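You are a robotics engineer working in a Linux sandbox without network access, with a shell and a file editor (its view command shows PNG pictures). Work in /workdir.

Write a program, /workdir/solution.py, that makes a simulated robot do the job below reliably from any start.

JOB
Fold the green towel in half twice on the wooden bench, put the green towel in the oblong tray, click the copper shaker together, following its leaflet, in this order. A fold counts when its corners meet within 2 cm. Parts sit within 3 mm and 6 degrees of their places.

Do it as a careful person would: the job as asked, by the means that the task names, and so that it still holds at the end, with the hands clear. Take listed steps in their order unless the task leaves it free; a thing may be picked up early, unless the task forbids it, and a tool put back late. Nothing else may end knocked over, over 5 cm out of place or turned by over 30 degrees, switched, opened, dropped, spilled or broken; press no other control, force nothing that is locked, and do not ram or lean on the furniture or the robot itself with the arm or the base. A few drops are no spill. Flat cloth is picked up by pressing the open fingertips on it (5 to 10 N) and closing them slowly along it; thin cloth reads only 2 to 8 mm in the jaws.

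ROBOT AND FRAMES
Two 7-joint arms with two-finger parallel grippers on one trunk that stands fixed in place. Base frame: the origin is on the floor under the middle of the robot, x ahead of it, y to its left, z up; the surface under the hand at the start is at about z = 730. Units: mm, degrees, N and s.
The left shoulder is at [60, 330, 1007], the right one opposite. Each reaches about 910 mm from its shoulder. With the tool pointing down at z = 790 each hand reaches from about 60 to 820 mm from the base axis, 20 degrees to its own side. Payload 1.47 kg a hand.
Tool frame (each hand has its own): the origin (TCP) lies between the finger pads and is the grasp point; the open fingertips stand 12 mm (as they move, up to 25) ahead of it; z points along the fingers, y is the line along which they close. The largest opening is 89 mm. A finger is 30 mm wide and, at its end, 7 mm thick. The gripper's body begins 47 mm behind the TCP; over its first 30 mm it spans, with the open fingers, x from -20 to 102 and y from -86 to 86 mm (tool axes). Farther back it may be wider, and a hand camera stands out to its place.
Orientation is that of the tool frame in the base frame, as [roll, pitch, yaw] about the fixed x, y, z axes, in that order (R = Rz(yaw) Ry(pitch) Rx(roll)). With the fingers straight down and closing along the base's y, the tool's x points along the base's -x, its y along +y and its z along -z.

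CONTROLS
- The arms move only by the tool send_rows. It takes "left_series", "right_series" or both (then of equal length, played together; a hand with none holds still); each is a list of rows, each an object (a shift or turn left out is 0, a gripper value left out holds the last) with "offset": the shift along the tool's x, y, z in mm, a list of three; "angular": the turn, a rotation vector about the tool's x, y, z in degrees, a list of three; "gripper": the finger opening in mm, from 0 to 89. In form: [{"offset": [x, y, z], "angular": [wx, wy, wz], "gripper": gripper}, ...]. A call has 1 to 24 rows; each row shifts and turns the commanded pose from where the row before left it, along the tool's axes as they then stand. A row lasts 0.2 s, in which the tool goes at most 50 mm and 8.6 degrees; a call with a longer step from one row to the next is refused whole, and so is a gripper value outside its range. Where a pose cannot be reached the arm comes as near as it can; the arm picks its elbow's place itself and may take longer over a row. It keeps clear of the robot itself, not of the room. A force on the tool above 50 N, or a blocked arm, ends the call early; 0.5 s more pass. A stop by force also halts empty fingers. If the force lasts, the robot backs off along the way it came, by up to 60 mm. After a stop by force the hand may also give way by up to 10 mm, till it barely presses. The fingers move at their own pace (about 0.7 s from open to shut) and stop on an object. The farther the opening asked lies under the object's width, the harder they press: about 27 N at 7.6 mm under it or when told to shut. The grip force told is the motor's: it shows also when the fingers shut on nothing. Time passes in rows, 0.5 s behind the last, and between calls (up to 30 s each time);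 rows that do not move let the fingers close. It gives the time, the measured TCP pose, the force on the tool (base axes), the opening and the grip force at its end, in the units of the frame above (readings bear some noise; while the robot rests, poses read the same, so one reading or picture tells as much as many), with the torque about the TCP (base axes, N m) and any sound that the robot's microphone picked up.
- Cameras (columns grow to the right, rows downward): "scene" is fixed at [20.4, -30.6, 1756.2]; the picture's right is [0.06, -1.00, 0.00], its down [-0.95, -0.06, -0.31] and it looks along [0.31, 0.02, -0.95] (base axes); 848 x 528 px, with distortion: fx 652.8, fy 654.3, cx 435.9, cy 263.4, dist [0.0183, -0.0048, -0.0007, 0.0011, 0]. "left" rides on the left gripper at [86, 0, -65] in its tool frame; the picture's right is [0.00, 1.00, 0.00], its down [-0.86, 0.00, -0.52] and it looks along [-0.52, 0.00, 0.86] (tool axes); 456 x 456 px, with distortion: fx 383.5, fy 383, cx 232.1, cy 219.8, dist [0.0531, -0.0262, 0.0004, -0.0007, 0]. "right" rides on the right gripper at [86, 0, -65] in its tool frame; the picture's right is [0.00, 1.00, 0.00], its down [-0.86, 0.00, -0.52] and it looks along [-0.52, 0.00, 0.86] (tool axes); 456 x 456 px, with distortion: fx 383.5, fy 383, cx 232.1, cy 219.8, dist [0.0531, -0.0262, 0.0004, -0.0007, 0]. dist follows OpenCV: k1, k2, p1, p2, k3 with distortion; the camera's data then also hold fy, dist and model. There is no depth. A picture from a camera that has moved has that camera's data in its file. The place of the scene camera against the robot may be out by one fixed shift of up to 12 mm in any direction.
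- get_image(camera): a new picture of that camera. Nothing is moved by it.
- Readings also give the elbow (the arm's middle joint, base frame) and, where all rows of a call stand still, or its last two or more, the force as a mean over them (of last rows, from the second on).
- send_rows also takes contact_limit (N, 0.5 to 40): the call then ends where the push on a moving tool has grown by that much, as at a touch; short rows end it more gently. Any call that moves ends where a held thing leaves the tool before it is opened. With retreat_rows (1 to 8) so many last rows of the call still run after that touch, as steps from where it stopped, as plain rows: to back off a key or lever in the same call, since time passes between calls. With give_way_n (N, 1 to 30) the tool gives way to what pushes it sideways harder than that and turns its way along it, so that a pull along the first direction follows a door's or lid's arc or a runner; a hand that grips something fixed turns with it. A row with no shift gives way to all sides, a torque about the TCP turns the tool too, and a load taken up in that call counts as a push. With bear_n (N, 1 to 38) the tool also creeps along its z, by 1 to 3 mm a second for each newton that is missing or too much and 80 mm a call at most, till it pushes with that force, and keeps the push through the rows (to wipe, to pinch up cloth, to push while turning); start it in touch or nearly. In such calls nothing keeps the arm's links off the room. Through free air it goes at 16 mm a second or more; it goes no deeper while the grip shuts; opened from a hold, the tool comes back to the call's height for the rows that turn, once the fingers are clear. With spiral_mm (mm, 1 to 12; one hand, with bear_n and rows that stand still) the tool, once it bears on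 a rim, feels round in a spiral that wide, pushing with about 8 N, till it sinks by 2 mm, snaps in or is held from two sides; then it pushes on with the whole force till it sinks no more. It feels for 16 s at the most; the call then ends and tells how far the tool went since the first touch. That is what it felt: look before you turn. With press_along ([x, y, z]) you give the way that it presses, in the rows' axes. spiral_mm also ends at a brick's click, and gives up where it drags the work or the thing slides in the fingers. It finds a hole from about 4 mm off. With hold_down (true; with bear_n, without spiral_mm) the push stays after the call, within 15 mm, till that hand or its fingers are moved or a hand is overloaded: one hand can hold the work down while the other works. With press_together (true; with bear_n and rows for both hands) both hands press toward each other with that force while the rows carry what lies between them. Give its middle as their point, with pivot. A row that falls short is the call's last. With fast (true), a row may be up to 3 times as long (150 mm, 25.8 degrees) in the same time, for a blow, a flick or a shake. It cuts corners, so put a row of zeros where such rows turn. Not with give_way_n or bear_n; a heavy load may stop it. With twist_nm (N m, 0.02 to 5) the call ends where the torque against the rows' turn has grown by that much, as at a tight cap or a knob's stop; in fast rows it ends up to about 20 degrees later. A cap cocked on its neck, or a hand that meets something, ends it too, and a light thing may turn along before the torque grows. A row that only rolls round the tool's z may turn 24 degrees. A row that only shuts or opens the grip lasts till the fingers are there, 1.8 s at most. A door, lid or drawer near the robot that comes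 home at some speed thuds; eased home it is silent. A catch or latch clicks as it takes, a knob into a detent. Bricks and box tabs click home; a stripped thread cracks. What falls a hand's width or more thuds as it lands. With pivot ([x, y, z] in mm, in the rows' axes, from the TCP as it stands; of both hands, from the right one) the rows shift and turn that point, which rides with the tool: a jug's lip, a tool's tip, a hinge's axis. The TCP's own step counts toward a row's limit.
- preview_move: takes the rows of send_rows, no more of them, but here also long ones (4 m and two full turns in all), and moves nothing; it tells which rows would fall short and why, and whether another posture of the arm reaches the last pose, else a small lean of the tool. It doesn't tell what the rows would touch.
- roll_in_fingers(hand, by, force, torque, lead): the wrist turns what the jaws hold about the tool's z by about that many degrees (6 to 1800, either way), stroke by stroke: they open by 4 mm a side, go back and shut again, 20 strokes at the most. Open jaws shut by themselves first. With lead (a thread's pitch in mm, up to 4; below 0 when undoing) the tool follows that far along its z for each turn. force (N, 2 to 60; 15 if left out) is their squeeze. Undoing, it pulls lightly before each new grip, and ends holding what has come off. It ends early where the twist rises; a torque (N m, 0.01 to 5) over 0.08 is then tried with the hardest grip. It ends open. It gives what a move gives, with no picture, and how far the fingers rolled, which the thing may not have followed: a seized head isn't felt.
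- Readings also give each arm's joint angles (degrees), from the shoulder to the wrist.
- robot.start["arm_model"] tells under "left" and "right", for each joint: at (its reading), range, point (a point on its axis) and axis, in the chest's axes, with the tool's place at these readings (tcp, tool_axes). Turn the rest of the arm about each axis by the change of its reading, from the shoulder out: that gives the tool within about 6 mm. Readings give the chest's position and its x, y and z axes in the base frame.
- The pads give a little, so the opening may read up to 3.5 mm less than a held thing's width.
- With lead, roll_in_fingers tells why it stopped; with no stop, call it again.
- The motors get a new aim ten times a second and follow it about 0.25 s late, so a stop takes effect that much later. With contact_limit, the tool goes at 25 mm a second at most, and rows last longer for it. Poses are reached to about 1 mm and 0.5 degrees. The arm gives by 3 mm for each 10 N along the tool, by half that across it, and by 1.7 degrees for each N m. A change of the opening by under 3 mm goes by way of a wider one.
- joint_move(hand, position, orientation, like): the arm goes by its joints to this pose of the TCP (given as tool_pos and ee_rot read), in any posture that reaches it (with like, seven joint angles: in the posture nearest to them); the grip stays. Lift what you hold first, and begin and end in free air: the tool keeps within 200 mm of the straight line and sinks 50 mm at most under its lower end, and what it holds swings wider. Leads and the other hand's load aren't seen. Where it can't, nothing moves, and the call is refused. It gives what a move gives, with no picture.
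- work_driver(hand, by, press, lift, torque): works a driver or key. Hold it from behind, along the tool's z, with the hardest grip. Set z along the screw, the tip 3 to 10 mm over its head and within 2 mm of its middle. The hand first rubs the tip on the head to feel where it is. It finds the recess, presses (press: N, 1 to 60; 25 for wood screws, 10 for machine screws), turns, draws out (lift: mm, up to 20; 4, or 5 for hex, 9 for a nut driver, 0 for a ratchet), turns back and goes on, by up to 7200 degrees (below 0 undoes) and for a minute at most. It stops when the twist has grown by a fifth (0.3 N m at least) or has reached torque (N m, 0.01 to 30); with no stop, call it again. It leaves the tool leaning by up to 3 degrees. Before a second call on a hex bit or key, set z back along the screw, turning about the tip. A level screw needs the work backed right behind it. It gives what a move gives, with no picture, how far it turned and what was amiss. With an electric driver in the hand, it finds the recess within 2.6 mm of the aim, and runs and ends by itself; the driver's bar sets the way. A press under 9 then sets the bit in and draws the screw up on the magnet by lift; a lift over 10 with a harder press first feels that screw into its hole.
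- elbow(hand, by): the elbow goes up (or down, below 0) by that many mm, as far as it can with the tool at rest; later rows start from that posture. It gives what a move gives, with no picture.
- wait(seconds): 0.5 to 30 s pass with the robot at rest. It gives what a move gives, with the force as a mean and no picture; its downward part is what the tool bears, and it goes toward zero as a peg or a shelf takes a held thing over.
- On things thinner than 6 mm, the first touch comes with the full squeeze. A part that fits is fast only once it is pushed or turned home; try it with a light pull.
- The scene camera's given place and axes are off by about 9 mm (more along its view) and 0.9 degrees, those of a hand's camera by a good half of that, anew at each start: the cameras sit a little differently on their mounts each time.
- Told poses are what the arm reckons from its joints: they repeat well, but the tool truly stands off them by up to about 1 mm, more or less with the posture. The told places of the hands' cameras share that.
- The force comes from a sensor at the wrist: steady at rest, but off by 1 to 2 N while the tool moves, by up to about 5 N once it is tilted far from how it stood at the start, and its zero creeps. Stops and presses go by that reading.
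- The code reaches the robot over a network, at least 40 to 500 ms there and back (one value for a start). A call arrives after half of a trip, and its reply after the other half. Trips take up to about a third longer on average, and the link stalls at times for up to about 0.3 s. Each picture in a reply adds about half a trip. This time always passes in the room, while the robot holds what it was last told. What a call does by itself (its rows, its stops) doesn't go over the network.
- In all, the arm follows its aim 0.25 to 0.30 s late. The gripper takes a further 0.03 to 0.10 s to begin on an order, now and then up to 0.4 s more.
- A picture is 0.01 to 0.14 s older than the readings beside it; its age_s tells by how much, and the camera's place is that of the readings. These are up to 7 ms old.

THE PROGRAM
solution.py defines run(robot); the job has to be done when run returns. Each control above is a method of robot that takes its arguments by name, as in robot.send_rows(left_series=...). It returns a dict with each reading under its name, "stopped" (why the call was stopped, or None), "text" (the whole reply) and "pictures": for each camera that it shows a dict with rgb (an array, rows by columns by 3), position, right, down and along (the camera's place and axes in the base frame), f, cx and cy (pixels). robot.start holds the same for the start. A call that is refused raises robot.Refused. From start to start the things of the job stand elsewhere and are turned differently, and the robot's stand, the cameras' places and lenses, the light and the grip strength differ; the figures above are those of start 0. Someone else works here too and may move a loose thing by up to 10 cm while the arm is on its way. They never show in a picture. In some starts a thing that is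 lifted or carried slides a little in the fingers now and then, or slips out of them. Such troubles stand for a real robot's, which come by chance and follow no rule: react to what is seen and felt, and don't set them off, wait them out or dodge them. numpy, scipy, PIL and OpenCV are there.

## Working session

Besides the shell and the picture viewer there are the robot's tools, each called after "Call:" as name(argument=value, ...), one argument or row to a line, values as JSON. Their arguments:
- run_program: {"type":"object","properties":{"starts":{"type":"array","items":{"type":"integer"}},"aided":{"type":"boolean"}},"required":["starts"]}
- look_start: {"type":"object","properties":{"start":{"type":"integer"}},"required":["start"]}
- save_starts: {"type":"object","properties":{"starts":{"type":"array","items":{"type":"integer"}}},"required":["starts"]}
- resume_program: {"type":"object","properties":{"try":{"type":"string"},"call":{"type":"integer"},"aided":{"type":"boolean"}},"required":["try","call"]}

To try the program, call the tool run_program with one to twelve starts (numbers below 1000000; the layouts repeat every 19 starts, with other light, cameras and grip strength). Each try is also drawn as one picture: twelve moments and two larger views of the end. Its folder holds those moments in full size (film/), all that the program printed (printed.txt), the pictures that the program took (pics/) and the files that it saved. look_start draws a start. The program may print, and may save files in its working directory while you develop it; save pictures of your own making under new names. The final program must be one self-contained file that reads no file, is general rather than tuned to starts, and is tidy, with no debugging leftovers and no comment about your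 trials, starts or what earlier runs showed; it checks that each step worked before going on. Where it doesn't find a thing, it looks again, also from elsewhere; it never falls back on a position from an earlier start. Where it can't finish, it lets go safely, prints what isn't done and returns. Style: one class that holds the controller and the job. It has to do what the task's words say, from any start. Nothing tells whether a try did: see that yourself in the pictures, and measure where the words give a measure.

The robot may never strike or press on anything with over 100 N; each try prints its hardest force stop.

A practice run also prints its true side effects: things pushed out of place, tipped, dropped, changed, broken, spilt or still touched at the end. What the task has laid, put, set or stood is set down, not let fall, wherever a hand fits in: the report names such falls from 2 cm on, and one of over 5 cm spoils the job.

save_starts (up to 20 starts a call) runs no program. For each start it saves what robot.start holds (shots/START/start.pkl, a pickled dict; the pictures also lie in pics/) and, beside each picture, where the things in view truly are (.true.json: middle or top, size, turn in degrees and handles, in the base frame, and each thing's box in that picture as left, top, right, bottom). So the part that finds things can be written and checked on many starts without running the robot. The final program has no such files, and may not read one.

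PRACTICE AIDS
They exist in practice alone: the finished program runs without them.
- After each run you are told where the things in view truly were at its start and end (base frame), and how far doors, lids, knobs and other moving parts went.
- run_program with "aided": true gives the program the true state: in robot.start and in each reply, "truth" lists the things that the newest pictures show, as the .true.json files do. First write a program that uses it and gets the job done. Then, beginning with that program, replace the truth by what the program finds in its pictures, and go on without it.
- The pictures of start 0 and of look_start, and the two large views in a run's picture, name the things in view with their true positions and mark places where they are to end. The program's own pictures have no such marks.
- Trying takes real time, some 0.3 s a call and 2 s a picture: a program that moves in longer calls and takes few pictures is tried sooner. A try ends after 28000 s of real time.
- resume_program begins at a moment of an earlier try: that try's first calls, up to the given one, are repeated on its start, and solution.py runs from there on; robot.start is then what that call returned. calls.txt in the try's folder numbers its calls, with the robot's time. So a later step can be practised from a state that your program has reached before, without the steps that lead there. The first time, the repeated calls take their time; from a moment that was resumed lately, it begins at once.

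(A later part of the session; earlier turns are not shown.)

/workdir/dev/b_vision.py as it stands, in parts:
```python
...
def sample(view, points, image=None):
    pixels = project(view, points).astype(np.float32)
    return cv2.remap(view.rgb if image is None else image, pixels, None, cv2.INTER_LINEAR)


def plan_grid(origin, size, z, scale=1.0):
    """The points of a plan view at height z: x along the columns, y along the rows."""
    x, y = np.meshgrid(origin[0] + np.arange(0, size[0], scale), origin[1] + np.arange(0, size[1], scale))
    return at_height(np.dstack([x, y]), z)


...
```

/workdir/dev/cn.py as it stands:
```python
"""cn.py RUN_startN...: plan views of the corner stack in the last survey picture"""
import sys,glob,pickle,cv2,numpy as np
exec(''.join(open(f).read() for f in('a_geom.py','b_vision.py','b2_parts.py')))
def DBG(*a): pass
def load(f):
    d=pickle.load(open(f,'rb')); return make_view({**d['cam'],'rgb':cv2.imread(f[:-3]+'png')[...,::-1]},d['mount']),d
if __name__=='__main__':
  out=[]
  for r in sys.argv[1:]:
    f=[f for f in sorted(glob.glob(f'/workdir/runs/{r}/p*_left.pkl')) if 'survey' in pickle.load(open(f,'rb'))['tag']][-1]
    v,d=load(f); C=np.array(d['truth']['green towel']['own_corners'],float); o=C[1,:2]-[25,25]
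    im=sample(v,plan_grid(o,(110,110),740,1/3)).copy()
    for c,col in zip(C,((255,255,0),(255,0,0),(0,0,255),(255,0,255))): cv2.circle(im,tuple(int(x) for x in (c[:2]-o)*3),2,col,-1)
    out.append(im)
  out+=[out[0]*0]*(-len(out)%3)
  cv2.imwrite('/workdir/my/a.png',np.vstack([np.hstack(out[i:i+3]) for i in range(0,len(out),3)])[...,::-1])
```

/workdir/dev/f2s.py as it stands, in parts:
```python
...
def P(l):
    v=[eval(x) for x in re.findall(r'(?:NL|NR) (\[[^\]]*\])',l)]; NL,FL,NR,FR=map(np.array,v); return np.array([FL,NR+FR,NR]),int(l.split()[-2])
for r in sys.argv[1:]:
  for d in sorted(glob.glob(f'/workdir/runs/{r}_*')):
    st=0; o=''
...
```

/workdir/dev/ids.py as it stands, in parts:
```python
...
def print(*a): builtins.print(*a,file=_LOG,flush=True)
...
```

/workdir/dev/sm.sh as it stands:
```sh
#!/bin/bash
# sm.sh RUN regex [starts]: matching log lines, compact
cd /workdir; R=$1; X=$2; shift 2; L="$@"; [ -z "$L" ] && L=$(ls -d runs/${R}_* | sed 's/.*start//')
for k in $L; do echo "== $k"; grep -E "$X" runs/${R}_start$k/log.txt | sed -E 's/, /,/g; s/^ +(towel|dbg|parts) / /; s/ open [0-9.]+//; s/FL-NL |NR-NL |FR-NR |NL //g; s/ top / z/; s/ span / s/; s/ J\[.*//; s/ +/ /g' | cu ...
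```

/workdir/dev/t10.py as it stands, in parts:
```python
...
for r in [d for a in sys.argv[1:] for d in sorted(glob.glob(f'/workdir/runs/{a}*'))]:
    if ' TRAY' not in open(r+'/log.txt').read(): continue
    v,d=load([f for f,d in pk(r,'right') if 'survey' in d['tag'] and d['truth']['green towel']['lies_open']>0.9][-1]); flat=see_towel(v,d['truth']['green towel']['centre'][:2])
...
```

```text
truly, at the start (base frame, mm): green towel middle [616.0, -54.0, 731.0], its own corners [[773.0, 161.0, 731.0], [473.0, 163.0, 731.0], [466.0, -259.0, 731.0], [765.0, -261.0, 732.0]], 100% lying open; wooden bench top [699.0, -351.0, 730.0], turned 90.0 degrees; tray top [644.0, 276.0, 734.0], turned -91.0 degrees; shaker boot middle [609.0, -368.0, 739.0], turned -37.0 degrees; shaker tin middle [680.0, -458.0, 774.0], turned 104.0 degrees; strainer middle [471.0, -418.0, 737.0], turned 136.0 degrees; shaker dome middle [703.0, -371.0, 751.0], turned 80.0 degrees; shaker cap middle [550.0, -462.0, 739.0], turned 114.0 degrees; blue box inner wall middle [578.0, -551.0, 731.0], turned to 0.0 degrees (shut 90.0, open 0.0); blue box right front ear middle [463.0, -604.0, 731.0], turned to -0.0 degrees (shut 90.0, open 0.0); blue box wall top middle [578.0, -578.0, 731.0], turned to -0.0 degrees (shut 90.0, open 0.0); blue box front wall middle [578.0, -605.0, 731.0], turned to -0.0 degrees (shut 90.0, open 0.0); blue box left front ear middle [694.0, -604.0, 731.0], turned to -0.0 degrees (shut 90.0, open 0.0); brandy middle [762.0, -529.0, 739.0], turned -90.0 degrees; oblong tray middle [644.0, 276.0, 740.0], turned -91.0 degrees; blue box middle [578.0, -716.0, 731.0], turned -180.0 degrees
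truly, at the end (base frame, mm): green towel middle [645.0, 268.0, 742.0], its own corners [[540.0, 216.0, 735.0], [554.0, 191.0, 735.0], [544.0, 198.0, 738.0], [535.0, 209.0, 737.0]], 26% lying open; wooden bench top [699.0, -351.0, 730.0], turned 90.0 degrees; tray top [644.0, 278.0, 734.0], turned -92.0 degrees; shaker boot middle [609.0, -368.0, 739.0], turned -37.0 degrees; shaker tin middle [680.0, -458.0, 774.0], turned 104.0 degrees; strainer middle [471.0, -418.0, 737.0], turned 136.0 degrees; shaker dome middle [703.0, -371.0, 751.0], turned 80.0 degrees; shaker cap middle [550.0, -462.0, 739.0], turned 114.0 degrees; blue box right front ear middle [463.0, -604.0, 731.0], turned to -0.0 degrees (shut 90.0, open 0.0); ring handle middle [555.0, 480.0, 760.0], turned 90.0 degrees; blue box inner wall middle [578.0, -551.0, 731.0], turned to 0.0 degrees (shut 90.0, open 0.0); blue box right side middle [463.0, -716.0, 731.0], turned to 0.0 degrees (shut 90.0, open 0.0); blue box wall top middle [578.0, -578.0, 731.0], turned to -0.0 degrees (shut 90.0, open 0.0); blue box front wall middle [578.0, -605.0, 731.0], turned to -0.0 degrees (shut 90.0, open 0.0); green shot cup middle [640.0, 480.0, 758.0], turned 90.0 degrees
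truly, parts that move: blue box inner wall turns from 90 (shut) to 0 (open) degrees: 0 at the start, 0 to 0 on the way, 0 at the end; blue box right front ear turns from 90 (shut) to 0 (open) degrees: -0 at the start, -0 to -0 on the way, -0 at the end; blue box wall top turns from 90 (shut) to 0 (open) degrees: -0 at the start, -0 to -0 on the way, -0 at the end; blue box front wall turns from 90 (shut) to 0 (open) degrees: -0 at the start, -0 to -0 on the way, -0 at the end; blue box left front ear turns from 90 (shut) to 0 (open) degrees: -0 at the start, -0 to -0 on the way, -0 at the end; blue box right side turns from 90 (shut) to 0 (open) degrees: 0 at the start, 0 to 0 on the way, 0 at the end

start 23: the program ran to its end; ended at 220 s after 110 calls; force stops 0; side effects: none; picture: runs/052_start23/film.png
truly, at the start (base frame, mm): green towel middle [455.0, 29.0, 731.0], its own corners [[613.0, 244.0, 731.0], [312.0, 247.0, 731.0], [304.0, -176.0, 731.0], [604.0, -179.0, 732.0]], 100% lying open; wooden bench top [549.0, -251.0, 730.0], turned 90.0 degrees; tray top [427.0, 360.0, 734.0], turned -93.0 degrees; shaker boot middle [462.0, -243.0, 739.0], turned 174.0 degrees; shaker tin middle [525.0, -385.0, 774.0], turned 73.0 degrees; strainer middle [342.0, -294.0, 737.0], turned 156.0 degrees; shaker dome middle [570.0, -266.0, 751.0], turned 119.0 degrees; shaker cap middle [361.0, -215.0, 739.0], turned -96.0 degrees; blue box inner wall middle [428.0, -451.0, 731.0], turned to 0.0 degrees (shut 90.0, open 0.0); blue box wall top middle [428.0, -478.0, 731.0], turned to -0.0 degrees (shut 90.0, open 0.0); blue box front wall middle [428.0, -505.0, 731.0], turned to -0.0 degrees (shut 90.0, open 0.0); brandy middle [612.0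, -430.0, 739.0], turned -90.0 degrees; blue box right front ear middle [313.0, -504.0, 731.0], turned to -0.0 degrees (shut 90.0, open 0.0); blue box left front ear middle [544.0, -504.0, 731.0], turned to -0.0 degrees (shut 90.0, open 0.0); curacao middle [612.0, -535.0, 739.0], turned -90.0 degrees; shaker leaflet middle [737.0, -161.0, 863.0], turned -89.0 degrees
truly, at the end (base frame, mm): green towel middle [429.0, 368.0, 742.0], its own corners [[323.0, 311.0, 737.0], [326.0, 312.0, 735.0], [323.0, 316.0, 743.0], [317.0, 314.0, 738.0]], 24% lying open; wooden bench top [549.0, -251.0, 730.0], turned 90.0 degrees; tray top [429.0, 367.0, 734.0], turned -94.0 degrees; shaker boot middle [462.0, -243.0, 739.0], turned 174.0 degrees; shaker tin middle [525.0, -385.0, 774.0], turned 73.0 degrees; strainer middle [342.0, -294.0, 737.0], turned 156.0 degrees; shaker dome middle [570.0, -266.0, 751.0], turned 119.0 degrees; shaker cap middle [361.0, -215.0, 739.0], turned -96.0 degrees; blue box right front ear middle [313.0, -504.0, 731.0], turned to -0.0 degrees (shut 90.0, open 0.0); ring handle middle [405.0, 580.0, 760.0], turned 90.0 degrees; blue box wall top middle [428.0, -478.0, 731.0], turned to -0.0 degrees (shut 90.0, open 0.0); blue box inner wall middle [428.0, -451.0, 731.0], turned to 0.0 degrees (shut 90.0, open 0.0); blue box front wall middle [428.0, -505.0, 731.0], turned to -0.0 degrees (shut 90.0, open 0.0); blue box right side middle [313.0, -616.0, 731.0], turned to 0.0 degrees (shut 90.0, open 0.0); oblong tray middle [429.0, 367.0, 740.0], turned -94.0 degrees; green shot cup middle [490.0, 580.0, 758.0], turned 90.0 degrees
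truly, parts that move: blue box inner wall turns from 90 (shut) to 0 (open) degrees: 0 at the start, 0 to 0 on the way, 0 at the end; blue box wall top turns from 90 (shut) to 0 (open) degrees: -0 at the start, -0 to -0 on the way, -0 at the end; blue box front wall turns from 90 (shut) to 0 (open) degrees: -0 at the start, -0 to -0 on the way, -0 at the end; blue box right front ear turns from 90 (shut) to 0 (open) degrees: -0 at the start, -0 to -0 on the way, -0 at the end; blue box left front ear turns from 90 (shut) to 0 (open) degrees: -0 at the start, -0 to -0 on the way, -0 at the end; blue box right side turns from 90 (shut) to 0 (open) degrees: 0 at the start, 0 to 0 on the way, 0 at the end; blue box right back ear turns from 90 (shut) to 0 (open) degrees: 0 at the start, 0 to 0 on the way, 0 at the end

start 24: the program ran to its end; ended at 256 s after 127 calls; force stops 0; side effects: none; picture: runs/052_start24/film.png
truly, at the start (base frame, mm): green towel middle [517.0, 37.0, 731.0], its own corners [[670.0, 255.0, 731.0], [370.0, 252.0, 731.0], [370.0, -171.0, 731.0], [670.0, -168.0, 732.0]], 100% lying open; wooden bench top [599.0, -251.0, 730.0], turned 90.0 degrees; tray top [504.0, 363.0, 734.0], turned -89.0 degrees; shaker boot middle [503.0, -258.0, 739.0], turned 57.0 degrees; shaker tin middle [540.0, -371.0, 774.0], turned 102.0 degrees; strainer middle [405.0, -259.0, 737.0], turned -152.0 degrees; shaker dome middle [603.0, -280.0, 751.0], turned 75.0 degrees; shaker cap middle [369.0, -358.0, 739.0], turned -136.0 degrees; blue box inner wall middle [478.0, -451.0, 731.0], turned to 0.0 degrees (shut 90.0, open 0.0); blue box wall top middle [478.0, -478.0, 731.0], turned to -0.0 degrees (shut 90.0, open 0.0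); blue box front wall middle [478.0, -505.0, 731.0], turned to -0.0 degrees (shut 90.0, open 0.0); blue box right front ear middle [363.0, -504.0, 731.0], turned to -0.0 degrees (shut 90.0, open 0.0); brandy middle [662.0, -429.0, 739.0], turned -90.0 degrees; blue box left front ear middle [594.0, -504.0, 731.0], turned to -0.0 degrees (shut 90.0, open 0.0); shaker leaflet middle [783.0, -135.0, 863.0], turned -86.0 degrees; curacao middle [662.0, -534.0, 739.0], turned -90.0 degrees
truly, at the end (base frame, mm): green towel middle [502.0, 365.0, 743.0], its own corners [[410.0, 299.0, 735.0], [417.0, 298.0, 735.0], [402.0, 298.0, 743.0], [399.0, 299.0, 736.0]], 23% lying open; wooden bench top [599.0, -251.0, 730.0], turned 90.0 degrees; tray top [504.0, 364.0, 734.0], turned -89.0 degrees; shaker boot middle [503.0, -258.0, 739.0], turned 57.0 degrees; shaker tin middle [540.0, -371.0, 774.0], turned 102.0 degrees; strainer middle [405.0, -259.0, 737.0], turned -152.0 degrees; shaker dome middle [603.0, -280.0, 751.0], turned 75.0 degrees; shaker cap middle [369.0, -358.0, 739.0], turned -136.0 degrees; blue box right front ear middle [363.0, -504.0, 731.0], turned to -0.0 degrees (shut 90.0, open 0.0); ring handle middle [455.0, 580.0, 760.0], turned 90.0 degrees; blue box right side middle [363.0, -616.0, 731.0], turned to 0.0 degrees (shut 90.0, open 0.0); blue box wall top middle [478.0, -478.0, 731.0], turned to -0.0 degrees (shut 90.0, open 0.0); blue box inner wall middle [478.0, -451.0, 731.0], turned to 0.0 degrees (shut 90.0, open 0.0); blue box front wall middle [478.0, -505.0, 731.0], turned to -0.0 degrees (shut 90.0, open 0.0); oblong tray middle [504.0, 364.0, 740.0], turned -89.0 degrees; blue box middle [478.0, -616.0, 731.0], turned -180.0 degrees
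truly, parts that move: blue box inner wall turns from 90 (shut) to 0 (open) degrees: 0 at the start, 0 to 0 on the way, 0 at the end; blue box wall top turns from 90 (shut) to 0 (open) degrees: -0 at the start, -0 to -0 on the way, -0 at the end; blue box front wall turns from 90 (shut) to 0 (open) degrees: -0 at the start, -0 to -0 on the way, -0 at the end; blue box right front ear turns from 90 (shut) to 0 (open) degrees: -0 at the start, -0 to -0 on the way, -0 at the end; blue box left front ear turns from 90 (shut) to 0 (open) degrees: -0 at the start, -0 to -0 on the way, -0 at the end; blue box right side turns from 90 (shut) to 0 (open) degrees: 0 at the start, 0 to 0 on the way, 0 at the end; blue box right back ear turns from 90 (shut) to 0 (open) degrees: 0 at the start, 0 to 0 on the way, 0 at the end

start 25: the program ran to its end; ended at 282 s after 125 calls; force stops 0; side effects: none; picture: runs/052_start25/film.png
truly, at the start (base frame, mm): green towel middle [421.0, 38.0, 731.0], its own corners [[579.0, 252.0, 731.0], [279.0, 256.0, 731.0], [270.0, -167.0, 731.0], [569.0, -170.0, 732.0]], 100% lying open; wooden bench top [499.0, -251.0, 730.0], turned 90.0 degrees; tray top [390.0, 373.0, 734.0], turned -92.0 degrees; shaker boot middle [387.0, -353.0, 739.0], turned 180.0 degrees; shaker tin middle [287.0, -370.0, 774.0], turned 55.0 degrees; strainer middle [227.0, -257.0, 737.0], turned 58.0 degrees; shaker dome middle [480.0, -324.0, 751.0], turned -130.0 degrees; shaker cap middle [328.0, -254.0, 739.0], turned 73.0 degrees; blue box inner wall middle [378.0, -451.0, 731.0], turned to 0.0 degrees (shut 90.0, open 0.0); blue box wall top middle [378.0, -478.0, 731.0], turned to -0.0 degrees (shut 90.0, open 0.0);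 blue box front wall middle [378.0, -505.0, 731.0], turned to -0.0 degrees (shut 90.0, open 0.0); blue box left front ear middle [494.0, -504.0, 731.0], turned to -0.0 degrees (shut 90.0, open 0.0); brandy middle [562.0, -430.0, 739.0], turned -90.0 degrees; blue box middle [378.0, -616.0, 731.0], turned -180.0 degrees; curacao middle [562.0, -535.0, 739.0], turned -90.0 degrees; blue box left side middle [494.0, -616.0, 731.0], turned to 0.0 degrees (shut 90.0, open 0.0)
truly, at the end (base frame, mm): green towel middle [392.0, 354.0, 742.0], its own corners [[295.0, 283.0, 740.0], [298.0, 295.0, 735.0], [290.0, 285.0, 744.0], [285.0, 285.0, 738.0]], 26% lying open; wooden bench top [499.0, -251.0, 730.0], turned 90.0 degrees; tray top [390.0, 375.0, 734.0], turned -93.0 degrees; shaker boot middle [387.0, -353.0, 739.0], turned 180.0 degrees; shaker tin middle [287.0, -370.0, 774.0], turned 55.0 degrees; strainer middle [227.0, -257.0, 737.0], turned 58.0 degrees; shaker dome middle [480.0, -324.0, 751.0], turned -130.0 degrees; shaker cap middle [328.0, -254.0, 739.0], turned 73.0 degrees; ring handle middle [355.0, 580.0, 760.0], turned 90.0 degrees; blue box right front ear middle [263.0, -504.0, 731.0], turned to -0.0 degrees (shut 90.0, open 0.0); blue box wall top middle [378.0, -478.0, 731.0], turned to -0.0 degrees (shut 90.0, open 0.0); blue box inner wall middle [378.0, -451.0, 731.0], turned to 0.0 degrees (shut 90.0, open 0.0); blue box front wall middle [378.0, -505.0, 731.0], turned to -0.0 degrees (shut 90.0, open 0.0); oblong tray middle [390.0, 375.0, 740.0], turned -93.0 degrees; green shot cup middle [440.0, 580.0, 758.0], turned 90.0 degrees; blue box right side middle [263.0, -616.0, 731.0], turned to 0.0 degrees (shut 90.0, open 0.0)
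truly, parts that move: blue box inner wall turns from 90 (shut) to 0 (open) degrees: 0 at the start, 0 to 0 on the way, 0 at the end; blue box wall top turns from 90 (shut) to 0 (open) degrees: -0 at the start, -0 to -0 on the way, -0 at the end; blue box front wall turns from 90 (shut) to 0 (open) degrees: -0 at the start, -0 to -0 on the way, -0 at the end; blue box left front ear turns from 90 (shut) to 0 (open) degrees: -0 at the start, -0 to -0 on the way, -0 at the end; blue box left side turns from 90 (shut) to 0 (open) degrees: 0 at the start, 0 to 0 on the way, 0 at the end; blue box right front ear turns from 90 (shut) to 0 (open) degrees: -0 at the start, -0 to -0 on the way, -0 at the end; blue box right side turns from 90 (shut) to 0 (open) degrees: 0 at the start, 0 to 0 on the way, 0 at the end

start 26: the program ran to its end; ended at 228 s after 109 calls; force stops 0; side effects: none; picture: runs/052_start26/film.png
truly, at the start (base frame, mm): green towel middle [520.0, 128.0, 731.0], its own corners [[692.0, 332.0, 731.0], [393.0, 355.0, 731.0], [356.0, -66.0, 731.0], [654.0, -89.0, 732.0]], 100% lying open; wooden bench top [599.0, -151.0, 730.0], turned 90.0 degrees; tray top [474.0, 460.0, 734.0], turned -91.0 degrees; shaker boot middle [495.0, -143.0, 739.0], turned -98.0 degrees; shaker tin middle [571.0, -295.0, 774.0], turned -179.0 degrees; strainer middle [394.0, -156.0, 737.0], turned -144.0 degrees; shaker dome middle [632.0, -202.0, 751.0], turned 68.0 degrees; shaker cap middle [486.0, -279.0, 739.0], turned -117.0 degrees; blue box inner wall middle [478.0, -351.0, 731.0], turned to 0.0 degrees (shut 90.0, open 0.0); blue box wall top middle [478.0, -378.0, 731.0], turned to -0.0 degrees (shut 90.0, open 0.0); blue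 box right front ear middle [363.0, -404.0, 731.0], turned to -0.0 degrees (shut 90.0, open 0.0); blue box front wall middle [478.0, -405.0, 731.0], turned to -0.0 degrees (shut 90.0, open 0.0); brandy middle [662.0, -329.0, 739.0], turned -90.0 degrees; blue box left front ear middle [594.0, -404.0, 731.0], turned to -0.0 degrees (shut 90.0, open 0.0); blue box right side middle [363.0, -516.0, 731.0], turned to 0.0 degrees (shut 90.0, open 0.0); blue box middle [478.0, -516.0, 731.0], turned -180.0 degrees
truly, at the end (base frame, mm): green towel middle [478.0, 463.0, 742.0], its own corners [[374.0, 404.0, 737.0], [376.0, 404.0, 735.0], [376.0, 401.0, 742.0], [366.0, 406.0, 740.0]], 24% lying open; wooden bench top [599.0, -151.0, 730.0], turned 90.0 degrees; tray top [474.0, 460.0, 734.0], turned -91.0 degrees; shaker boot middle [495.0, -143.0, 739.0], turned -98.0 degrees; shaker tin middle [571.0, -295.0, 774.0], turned -179.0 degrees; strainer middle [394.0, -156.0, 737.0], turned -144.0 degrees; shaker dome middle [632.0, -202.0, 751.0], turned 68.0 degrees; shaker cap middle [486.0, -279.0, 739.0], turned -117.0 degrees; blue box right side middle [363.0, -516.0, 731.0], turned to 0.0 degrees (shut 90.0, open 0.0); blue box right front ear middle [363.0, -404.0, 731.0], turned to -0.0 degrees (shut 90.0, open 0.0); blue box right back ear middle [363.0, -626.0, 731.0], turned to 0.0 degrees (shut 90.0, open 0.0); oblong tray middle [474.0, 460.0, 740.0], turned -91.0 degrees; blue box middle [478.0, -516.0, 731.0], turned -180.0 degrees; blue box front wall middle [478.0, -405.0, 731.0], turned to -0.0 degrees (shut 90.0, open 0.0); blue box wall top middle [478.0, -378.0, 731.0], turned to -0.0 degrees (shut 90.0, open 0.0); blue box inner wall middle [478.0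, -351.0, 731.0], turned to 0.0 degrees (shut 90.0, open 0.0)
truly, parts that move: blue box inner wall turns from 90 (shut) to 0 (open) degrees: 0 at the start, 0 to 0 on the way, 0 at the end; blue box wall top turns from 90 (shut) to 0 (open) degrees: -0 at the start, -0 to -0 on the way, -0 at the end; blue box right front ear turns from 90 (shut) to 0 (open) degrees: -0 at the start, -0 to -0 on the way, -0 at the end; blue box front wall turns from 90 (shut) to 0 (open) degrees: -0 at the start, -0 to -0 on the way, -0 at the end; blue box left front ear turns from 90 (shut) to 0 (open) degrees: -0 at the start, -0 to -0 on the way, -0 at the end; blue box right side turns from 90 (shut) to 0 (open) degrees: 0 at the start, 0 to 0 on the way, 0 at the end; blue box right back ear turns from 90 (shut) to 0 (open) degrees: 0 at the start, 0 to 0 on the way, 0 at the end; blue box back wall turns from 90 (shut) to 0 (open) degrees: -0 at the start, -0 to -0 on the way, -0 at the end

start 27: the program ran to its end; ended at 248 s after 115 calls; force stops 0; side effects: none; picture: runs/052_start27/film.png
truly, at the start (base frame, mm): green towel middle [605.0, -71.0, 731.0], its own corners [[763.0, 144.0, 731.0], [462.0, 147.0, 731.0], [454.0, -276.0, 731.0], [754.0, -279.0, 732.0]], 100% lying open; wooden bench top [699.0, -351.0, 730.0], turned 90.0 degrees; shaker boot middle [582.0, -407.0, 739.0], turned -4.0 degrees; shaker tin middle [494.0, -433.0, 774.0], turned 82.0 degrees; strainer middle [498.0, -350.0, 737.0], turned -172.0 degrees; shaker dome middle [674.0, -408.0, 751.0], turned 83.0 degrees; shaker cap middle [574.0, -480.0, 739.0], turned -71.0 degrees; blue box right front ear middle [463.0, -604.0, 731.0], turned to -0.0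 degrees (shut 90.0, open 0.0); blue box inner wall middle [578.0, -551.0, 731.0], turned to 0.0 degrees (shut 90.0, open 0.0); blue box wall top middle [578.0, -578.0, 731.0], turned to -0.0 degrees (shut 90.0, open 0.0); blue box front wall middle [578.0, -605.0, 731.0], turned to -0.0 degrees (shut 90.0, open 0.0); blue box right side middle [463.0, -716.0, 731.0], turned to 0.0 degrees (shut 90.0, open 0.0); blue box left front ear middle [694.0, -604.0, 731.0], turned to -0.0 degrees (shut 90.0, open 0.0); oblong tray middle [581.0, 280.0, 740.0], turned -90.0 degrees; blue box middle [578.0, -716.0, 731.0], turned -180.0 degrees; brandy middle [762.0, -529.0, 739.0], turned -90.0 degrees
truly, at the end (base frame, mm): green towel middle [584.0, 277.0, 741.0], its own corners [[479.0, 217.0, 736.0], [488.0, 213.0, 735.0], [479.0, 224.0, 745.0], [473.0, 219.0, 737.0]], 25% lying open; wooden bench top [699.0, -351.0, 730.0], turned 90.0 degrees; tray top [581.0, 280.0, 734.0], turned -90.0 degrees; shaker boot middle [582.0, -407.0, 739.0], turned -4.0 degrees; shaker tin middle [494.0, -433.0, 774.0], turned 82.0 degrees; strainer middle [498.0, -350.0, 737.0], turned -172.0 degrees; shaker dome middle [674.0, -408.0, 751.0], turned 83.0 degrees; shaker cap middle [574.0, -480.0, 739.0], turned -71.0 degrees; blue box right front ear middle [463.0, -604.0, 731.0], turned to -0.0 degrees (shut 90.0, open 0.0); ring handle middle [555.0, 480.0, 760.0], turned 90.0 degrees; cover ring middle [555.0, 555.0, 736.0], turned 90.0 degrees; blue box inner wall middle [578.0, -551.0, 731.0], turned to 0.0 degrees (shut 90.0, open 0.0); blue box right side middle [463.0, -716.0, 731.0], turned to 0.0 degrees (shut 90.0, open 0.0); blue box wall top middle [578.0, -578.0,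 731.0], turned to -0.0 degrees (shut 90.0, open 0.0); blue box front wall middle [578.0, -605.0, 731.0], turned to -0.0 degrees (shut 90.0, open 0.0); green shot cup middle [640.0, 480.0, 758.0], turned 90.0 degrees
truly, parts that move: blue box right front ear turns from 90 (shut) to 0 (open) degrees: -0 at the start, -0 to -0 on the way, -0 at the end; blue box inner wall turns from 90 (shut) to 0 (open) degrees: 0 at the start, 0 to 0 on the way, 0 at the end; blue box wall top turns from 90 (shut) to 0 (open) degrees: -0 at the start, -0 to -0 on the way, -0 at the end; blue box front wall turns from 90 (shut) to 0 (open) degrees: -0 at the start, -0 to -0 on the way, -0 at the end; blue box right side turns from 90 (shut) to 0 (open) degrees: 0 at the start, 0 to 0 on the way, 0 at the end; blue box left front ear turns from 90 (shut) to 0 (open) degrees: -0 at the start, -0 to -0 on the way, -0 at the end

start 28: the program ran to its end; ended at 230 s after 117 calls; force stops 0; side effects: none; picture: runs/052_start28/film.png
truly, at the start (base frame, mm): green towel middle [534.0, 84.0, 731.0], its own corners [[697.0, 295.0, 731.0], [397.0, 305.0, 731.0], [378.0, -117.0, 731.0], [678.0, -127.0, 732.0]], 100% lying open; wooden bench top [649.0, -201.0, 730.0], turned 90.0 degrees; tray top [559.0, 409.0, 734.0], turned -90.0 degrees; shaker boot middle [574.0, -214.0, 739.0], turned 88.0 degrees; shaker tin middle [545.0, -310.0, 774.0], turned -145.0 degrees; strainer middle [430.0, -239.0, 737.0], turned 93.0 degrees; shaker dome middle [692.0, -240.0, 751.0], turned 143.0 degrees; shaker cap middle [414.0, -318.0, 739.0], turned 138.0 degrees; blue box inner wall middle [528.0, -401.0, 731.0], turned to 0.0 degrees (shut 90.0, open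 0.0); blue box right front ear middle [413.0, -454.0, 731.0], turned to -0.0 degrees (shut 90.0, open 0.0); blue box wall top middle [528.0, -428.0, 731.0], turned to -0.0 degrees (shut 90.0, open 0.0); oblong tray middle [559.0, 409.0, 740.0], turned -90.0 degrees; blue box front wall middle [528.0, -455.0, 731.0], turned to -0.0 degrees (shut 90.0, open 0.0)
truly, at the end (base frame, mm): green towel middle [564.0, 409.0, 743.0], its own corners [[469.0, 340.0, 742.0], [462.0, 351.0, 735.0], [456.0, 350.0, 744.0], [439.0, 391.0, 742.0]], 25% lying open; wooden bench top [649.0, -201.0, 730.0], turned 90.0 degrees; tray top [559.0, 409.0, 734.0], turned -90.0 degrees; shaker boot middle [574.0, -214.0, 739.0], turned 88.0 degrees; shaker tin middle [545.0, -310.0, 774.0], turned -145.0 degrees; strainer middle [430.0, -239.0, 737.0], turned 93.0 degrees; shaker dome middle [692.0, -240.0, 751.0], turned 143.0 degrees; shaker cap middle [414.0, -318.0, 739.0], turned 138.0 degrees; blue box right front ear middle [413.0, -454.0, 731.0], turned to -0.0 degrees (shut 90.0, open 0.0); blue box right side middle [413.0, -566.0, 731.0], turned to 0.0 degrees (shut 90.0, open 0.0); blue box front wall middle [528.0, -455.0, 731.0], turned to -0.0 degrees (shut 90.0, open 0.0); blue box wall top middle [528.0, -428.0, 731.0], turned to -0.0 degrees (shut 90.0, open 0.0); blue box right back ear middle [413.0, -676.0, 731.0], turned to 0.0 degrees (shut 90.0, open 0.0); blue box inner wall middle [528.0, -401.0, 731.0], turned to 0.0 degrees (shut 90.0, open 0.0); blue box middle [528.0, -566.0, 731.0], turned -180.0 degrees; oblong tray middle [559.0, 409.0, 740.0], turned -90.0 degrees
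truly, parts that move: blue box inner wall turns from 90 (shut) to 0 (open) degrees: 0 at the start, 0 to 0 on the way, 0 at the end; blue box right front ear turns from 90 (shut) to 0 (open) degrees: -0 at the start, -0 to -0 on the way, -0 at the end; blue box wall top turns from 90 (shut) to 0 (open) degrees: -0 at the start, -0 to -0 on the way, -0 at the end; blue box front wall turns from 90 (shut) to 0 (open) degrees: -0 at the start, -0 to -0 on the way, -0 at the end; blue box right side turns from 90 (shut) to 0 (open) degrees: 0 at the start, 0 to 0 on the way, 0 at the end; blue box right back ear turns from 90 (shut) to 0 (open) degrees: 0 at the start, 0 to 0 on the way, 0 at the end; blue box back wall turns from 90 (shut) to 0 (open) degrees: -0 at the start, -0 to -0 on the way, -0 at the end; blue box left front ear turns from 90 (shut) to 0 (open) degrees: -0 at the start, -0 to -0 on the way, -0 at the end

start 29: the program ran to its end; ended at 295 s after 137 calls; force stops 0; side effects: none; picture: runs/052_start29/film.png
truly, at the start (base frame, mm): green towel middle [451.0, 96.0, 731.0], its own corners [[603.0, 313.0, 731.0], [307.0, 310.0, 734.0], [302.0, -111.0, 731.0], [602.0, -110.0, 732.0]], 100% lying open; wooden bench top [549.0, -201.0, 730.0], turned 90.0 degrees; tray top [432.0, 408.0, 734.0], turned -91.0 degrees; shaker boot middle [479.0, -192.0, 739.0], turned -111.0 degrees; shaker tin middle [436.0, -315.0, 774.0], turned -77.0 degrees; strainer middle [346.0, -190.0, 737.0], turned 67.0 degrees; shaker dome middle [568.0, -259.0, 751.0], turned -180.0 degrees; shaker cap middle [281.0, -282.0, 739.0], turned -101.0 degrees; blue box inner wall middle [428.0, -401.0, 731.0], turned to 0.0 degrees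 (shut 90.0, open 0.0); blue box wall top middle [428.0, -428.0, 731.0], turned to -0.0 degrees (shut 90.0, open 0.0); blue box left front ear middle [544.0, -454.0, 731.0], turned to -0.0 degrees (shut 90.0, open 0.0); blue box front wall middle [428.0, -455.0, 731.0], turned to -0.0 degrees (shut 90.0, open 0.0); brandy middle [612.0, -380.0, 739.0], turned -90.0 degrees; curacao middle [612.0, -485.0, 739.0], turned -90.0 degrees; blue box right front ear middle [313.0, -454.0, 731.0], turned to -0.0 degrees (shut 90.0, open 0.0); blue box left side middle [544.0, -566.0, 731.0], turned to 0.0 degrees (shut 90.0, open 0.0)
truly, at the end (base frame, mm): green towel middle [436.0, 431.0, 741.0], its own corners [[325.0, 372.0, 735.0], [334.0, 389.0, 735.0], [334.0, 373.0, 741.0], [325.0, 375.0, 738.0]], 25% lying open; wooden bench top [549.0, -201.0, 730.0], turned 90.0 degrees; tray top [431.0, 432.0, 734.0], turned -92.0 degrees; shaker boot middle [479.0, -192.0, 739.0], turned -111.0 degrees; shaker tin middle [436.0, -315.0, 774.0], turned -77.0 degrees; strainer middle [346.0, -190.0, 737.0], turned 67.0 degrees; shaker dome middle [568.0, -259.0, 751.0], turned -180.0 degrees; shaker cap middle [281.0, -282.0, 739.0], turned -101.0 degrees; blue box right front ear middle [313.0, -454.0, 731.0], turned to -0.0 degrees (shut 90.0, open 0.0); blue box right side middle [313.0, -566.0, 731.0], turned to 0.0 degrees (shut 90.0, open 0.0); blue box front wall middle [428.0, -455.0, 731.0], turned to -0.0 degrees (shut 90.0, open 0.0); oblong tray middle [431.0, 432.0, 740.0], turned -92.0 degrees; blue box wall top middle [428.0, -428.0, 731.0], turned to -0.0 degrees (shut 90.0, open 0.0); blue box inner wall middle [428.0, -401.0, 731.0], turned to 0.0 degrees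 (shut 90.0, open 0.0); ring handle middle [405.0, 630.0, 760.0], turned 90.0 degrees; blue box middle [428.0, -566.0, 731.0], turned -180.0 degrees
truly, parts that move: blue box inner wall turns from 90 (shut) to 0 (open) degrees: 0 at the start, 0 to 0 on the way, 0 at the end; blue box wall top turns from 90 (shut) to 0 (open) degrees: -0 at the start, -0 to -0 on the way, -0 at the end; blue box left front ear turns from 90 (shut) to 0 (open) degrees: -0 at the start, -0 to -0 on the way, -0 at the end; blue box front wall turns from 90 (shut) to 0 (open) degrees: -0 at the start, -0 to -0 on the way, -0 at the end; blue box right front ear turns from 90 (shut) to 0 (open) degrees: -0 at the start, -0 to -0 on the way, -0 at the end; blue box left side turns from 90 (shut) to 0 (open) degrees: 0 at the start, 0 to 0 on the way, 0 at the end; blue box right side turns from 90 (shut) to 0 (open) degrees: 0 at the start, 0 to 0 on the way, 0 at the end; blue box right back ear turns from 90 (shut) to 0 (open) degrees: 0 at the start, 0 to 0 on the way, 0 at the end

start 30: the program ran to its end; ended at 291 s after 137 calls; force stops 0; side effects: none; picture: runs/052_start30/film.png
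truly, at the start (base frame, mm): green towel middle [455.0, 79.0, 731.0], its own corners [[613.0, 294.0, 731.0], [312.0, 297.0, 731.0], [304.0, -126.0, 731.0], [604.0, -129.0, 732.0]], 100% lying open; wooden bench top [549.0, -201.0, 730.0], turned 90.0 degrees; tray top [468.0, 415.0, 734.0], turned -89.0 degrees; shaker boot middle [399.0, -235.0, 739.0], turned 20.0 degrees; shaker tin middle [576.0, -190.0, 774.0], turned -179.0 degrees; strainer middle [301.0, -185.0, 737.0], turned -153.0 degrees; shaker dome middle [519.0, -306.0, 751.0], turned 52.0 degrees; shaker cap middle [339.0, -308.0, 739.0], turned 168.0 degrees; blue box inner wall middle [428.0, -401.0, 731.0], turned to 0.0 degrees (shut 90.0, open 0.0); blue box wall top middle [428.0, -428.0, 731.0], turned to -0.0 degrees (shut 90.0, open 0.0); blue box front wall middle [428.0, -455.0, 731.0], turned to -0.0 degrees (shut 90.0, open 0.0); brandy middle [612.0, -380.0, 739.0], turned -90.0 degrees; blue box left front ear middle [544.0, -454.0, 731.0], turned to -0.0 degrees (shut 90.0, open 0.0); curacao middle [612.0, -485.0, 739.0], turned -90.0 degrees; oblong tray middle [468.0, 415.0, 740.0], turned -89.0 degrees; blue box middle [428.0, -566.0, 731.0], turned -180.0 degrees
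truly, at the end (base frame, mm): green towel middle [468.0, 406.0, 741.0], its own corners [[367.0, 352.0, 735.0], [383.0, 330.0, 735.0], [374.0, 324.0, 735.0], [363.0, 332.0, 735.0]], 26% lying open; wooden bench top [549.0, -201.0, 730.0], turned 90.0 degrees; tray top [468.0, 420.0, 734.0], turned -90.0 degrees; shaker boot middle [399.0, -235.0, 739.0], turned 20.0 degrees; shaker tin middle [576.0, -190.0, 774.0], turned -179.0 degrees; strainer middle [301.0, -185.0, 737.0], turned -153.0 degrees; shaker dome middle [519.0, -306.0, 751.0], turned 52.0 degrees; shaker cap middle [339.0, -308.0, 739.0], turned 168.0 degrees; blue box right front ear middle [313.0, -454.0, 731.0], turned to -0.0 degrees (shut 90.0, open 0.0); blue box right side middle [313.0, -566.0, 731.0], turned to 0.0 degrees (shut 90.0, open 0.0); blue box front wall middle [428.0, -455.0, 731.0], turned to -0.0 degrees (shut 90.0, open 0.0); blue box wall top middle [428.0, -428.0, 731.0], turned to -0.0 degrees (shut 90.0, open 0.0); blue box inner wall middle [428.0, -401.0, 731.0], turned to 0.0 degrees (shut 90.0, open 0.0); ring handle middle [405.0, 630.0, 760.0], turned 90.0 degrees; blue box middle [428.0, -566.0, 731.0], turned -180.0 degrees; oblong tray middle [468.0, 420.0, 740.0], turned -90.0 degrees
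truly, parts that move: blue box inner wall turns from 90 (shut) to 0 (open) degrees: 0 at the start, 0 to 0 on the way, 0 at the end; blue box wall top turns from 90 (shut) to 0 (open) degrees: -0 at the start, -0 to -0 on the way, -0 at the end; blue box front wall turns from 90 (shut) to 0 (open) degrees: -0 at the start, -0 to -0 on the way, -0 at the end; blue box left front ear turns from 90 (shut) to 0 (open) degrees: -0 at the start, -0 to -0 on the way, -0 at the end; blue box left side turns from 90 (shut) to 0 (open) degrees: 0 at the start, 0 to 0 on the way, 0 at the end; blue box right side turns from 90 (shut) to 0 (open) degrees: 0 at the start, 0 to 0 on the way, 0 at the end; blue box right back ear turns from 90 (shut) to 0 (open) degrees: 0 at the start, 0 to 0 on the way, 0 at the end; blue box back wall turns from 90 (shut) to 0 (open) degrees: -0 at the start, -0 to -0 on the way, -0 at the end
```

```bash
cd /workdir/dev; cat > ev.py <<'E'
"""ev.py RUN..: spans at fold 1, fold 2, tray, after each nudge; widths; result"""
import re,sys,glob,numpy as np
for r in sys.argv[1:]:
  for d in sorted(glob.glob(f'/workdir/runs/{r}_*')):
    o=''
    for l in open(d+'/log.txt'):
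        if 'dbg short' in l: o+=' v'+str([int(float(x)) for x in re.findall(r'-?[\d.]+',l)]).replace(' ','')
        if l.startswith(('FAIL','ALL OK')): o+=' '+l.strip()
        if not l.startswith('  towel'): continue
        t=l.split()[1]; v=[np.array(eval(x)) for x in re.findall(r'(?:NL|NR) (\[[^\]]*\])',l)]
        if t.startswith('pinched'): o+=' p'+re.search(r'w\[([^\]]*)',l)[1].replace(' ','')
        if t.startswith('freed'): o+=' freed'
        if t.startswith('FOLD1'): o+=f' F1:{max(np.linalg.norm(v[1]),np.linalg.norm(v[3])):.0f}'
        if t[:4] in('TRAY','EVEN') or t.startswith('FOLD2'): o+=f' {t[0]}:{l.split()[-2]}'+str(v[2][:2].tolist()).replace(' ','')
    print(d.split('start')[-1],o)
E
python3 ev.py 052
```

```text
19  p3.2,3.2 F1:9 p8.1 F:10[0,2] p11.6 T:18[-2,17] v[-2,-30] E:11[0,-9] v[-4,-13] ALL OK
20  p3.6,2.9 F1:9 p6.5 F:9[4,-1] p6.5 T:31[2,27] v[-9,-29] E:17[-3,5] v[-8,-9] ALL OK
21  p2.9,2.9 F1:8 p6.0 p3.1 F:18[-4,7] p12.7 T:20[-11,1] v[-8,-3] ALL OK
22  p3.2,4.5 F1:11 p8.3 F:11[4,3] p8.0 T:39[-15,35] v[7,-35] E:29[-10,7] v[-8,-10] ALL OK
23  p2.9,3.5 F1:10 p7.3 F:9[1,2] p7.3 T:10[-3,4] v[-9,-5] ALL OK
24  p2.8,3.6 F1:9 p8.0 p8.0 F:15[-11,-4] p7.6 T:17[-5,-2] v[-16,-1] E:18[-15,0] v[-5,-4] ALL OK
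25  p2.9,2.9 F1:10 p6.5 F:13[-1,3] p13.0 T:26[-8,22] v[-5,-25] E:20[-11,3] v[-3,-20] E:17[-8,-10] v[-6,-6] ALL OK
26  p2.7,2.7 F1:10 p7.1 F:13[-11,-2] p9.5 T:11[0,-3] v[-12,-1] ALL OK
27  p2.8,2.8 F1:15 p6.5 F:12[6,4] p10.5 T:17[-9,11] v[-7,-8] ALL OK
28  p2.9,3.2 F1:28 p4.5 p4.8 F:58[-7,-2] p6.1 T:59[-4,7] v[-5,-15] E:59[-6,-1] v[-5,-11] ALL OK
29  freed p2.9,3.1 F1:25 p6.0 F:27[-24,-11] p8.4 T:19[0,-16] v[-11,-5] ALL OK
30  p3.3,3.0 F1:14 p8.9 F:12[9,5] p9.2 T:33[-10,29] p6.7 T:49[-7,48] v[11,-24] E:39[-8,31] v[8,-46] E:31[-4,-7] v[-10,-20] E:29[-9,-6] v[-8,-10] ALL OK
```

```bash
cd /workdir/dev; W=100 ./sm.sh 052 'FOLD|TRAY|EVEN|lifted w|towel down|inside' 22 30 | grep -v '^ down' ;  W=100 ./sm.sh 052 'FOLD|over|towel down|opened|sides' 28 29 | head -24; python3 cn.py 052_start22 052_start30 052_start28
```

```text
== 22
 FOLD1 [436,161,731] [-2,2,6] [-8,-420,0] [-5,7,7] z746 s422 422
 FOLD2 [441,158,731] [-2,3,2] [4,3,10] [-4,5,-7] z759 s11 8
 lifted w6.4 [535,-68,731] [-3,-4,2] [-3,1,5] [-5,-4,-2] z807 s9 9
 TRAY [554,192,735] [-14,26,0] [-15,35,8] [-5,-6,-7] z770 s39 38
 inside -11.31 [189.95 197. 175.1 ] 0.26
 EVEN [554,191,735] [-14,25,0] [-10,7,3] [-9,11,-1] z770 s29 29
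== 30
 FOLD1 [309,299,731] [3,5,7] [-6,-421,0] [-4,12,6] z748 s426 426
 FOLD2 [310,295,731] [3,5,1] [9,5,7] [-3,3,-5] z754 s12 10
 lifted w8.5 [377,53,731] [-4,2,1] [-3,5,5] [-4,-2,-2] z813 s8 8
 TRAY [386,321,755] [-9,14,-15] [-10,29,-12] [-3,-12,-3] z772 s33 31
 inside 3.27 [202. 194.37 169.31] 0.27
 lifted w4.4 [384,324,750] [-15,23,-15] [-8,37,-10] [-11,-9,-4] z825 s39 38
 TRAY [382,332,735] [-15,33,0] [-7,48,9] [-13,-8,-8] z782 s49 49
 inside -5.24 [181.34 184.04 177.03] 0.25
 EVEN [383,331,735] [-16,30,0] [-8,31,6] [-12,3,-5] z777 s39 39
 EVEN [383,331,735] [-15,22,0] [-4,-7,0] [-14,19,0] z775 s31 31
 EVEN [383,330,735] [-16,22,0] [-9,-6,0] [-11,8,0] z777 s29 29
== 28
 over [385,305,731] [67,-6,51] [-18,-423,0] [79,12,52] z789 s429 426
 down [398,274,731] [19,-2,3] [-27,-421,0] [69,-4,19] z751 s427 427
 opened [397,270,731] [-7,-13,16] [-26,-420,0] [23,-9,10] z748 s429 429
 FOLD1 [398,269,731] [-17,-17,14] [-25,-420,0] [22,-10,4] z747 s430 430
 sides [298.14 299.14 418.35] [151.03 156.02 402.06]
 down [396,265,731] [-16,-18,14] [-3,-386,30] [9,0,-10] z768 s387 386
 opened [396,265,731] [-16,-18,14] [-15,-414,2] [14,2,6] z753 s414 414
 down [398,276,731] [-21,-17,11] [3,-60,7] [27,-2,-2] z767 s69 69
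 opened [398,276,731] [-22,-17,10] [-2,-14,23] [20,17,4] z770 s48 45
 FOLD2 [402,272,731] [-24,-16,7] [-7,-2,11] [28,22,-3] z762 s58 58
 sides [151.03 156.02 201.03] [159. 159.71 210.26]
 down [462,352,735] [8,-8,12] [-4,7,8] [-19,35,-3] z782 s59 59
 opened [462,352,735] [7,-8,11] [-4,7,9] [-19,35,-5] z783 s59 58
== 29
 over [321,310,731] [59,-1,45] [7,-422,0] [74,23,49] z790 s427 424
 down [319,309,731] [42,2,2] [15,-420,0] [54,14,10] z753 s423 423
 opened [319,308,731] [-25,-4,7] [15,-420,0] [3,6,11] z748 s420 420
 FOLD1 [321,309,731] [-24,-4,7] [14,-420,0] [2,4,6] z746 s420 420
 sides [294.03 300.29 419.1 ] [158.01 146.03 415.65]
 down [321,315,731] [-25,-3,0] [-11,-66,14] [5,0,6] z759 s69 67
 opened [321,315,731] [-25,-3,2] [-23,-12,8] [2,10,-4] z754 s27 26
 FOLD2 [326,313,731] [-25,-2,2] [-24,-11,5] [3,10,-2] z752 s27 26
 sides [158.01 146.03 207.83] [147.57 152.64 208.29]
```

```bash
cd /workdir/dev; python3 - <<'E'
from cn import *
out=[]
for k,n in((22,-2),(20,-2),(25,-3),(30,-5),(23,-1),(26,-1)):
    f=[f for f in sorted(glob.glob(f'/workdir/runs/052_start{k}/p*_left.pkl')) if 'survey' in pickle.load(open(f,'rb'))['tag']][n]
    v,d=load(f); o=np.array(d['truth']['tray']['top'][:2])-[140,115]
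    out.append(sample(v,plan_grid(o,(280,230),740,0.8)))
cv2.imwrite('/workdir/my/a.png',np.vstack([np.hstack(out[i:i+3]) for i in range(0,len(out),3)])[...,::-1])
E
```

```text
(no output)
```

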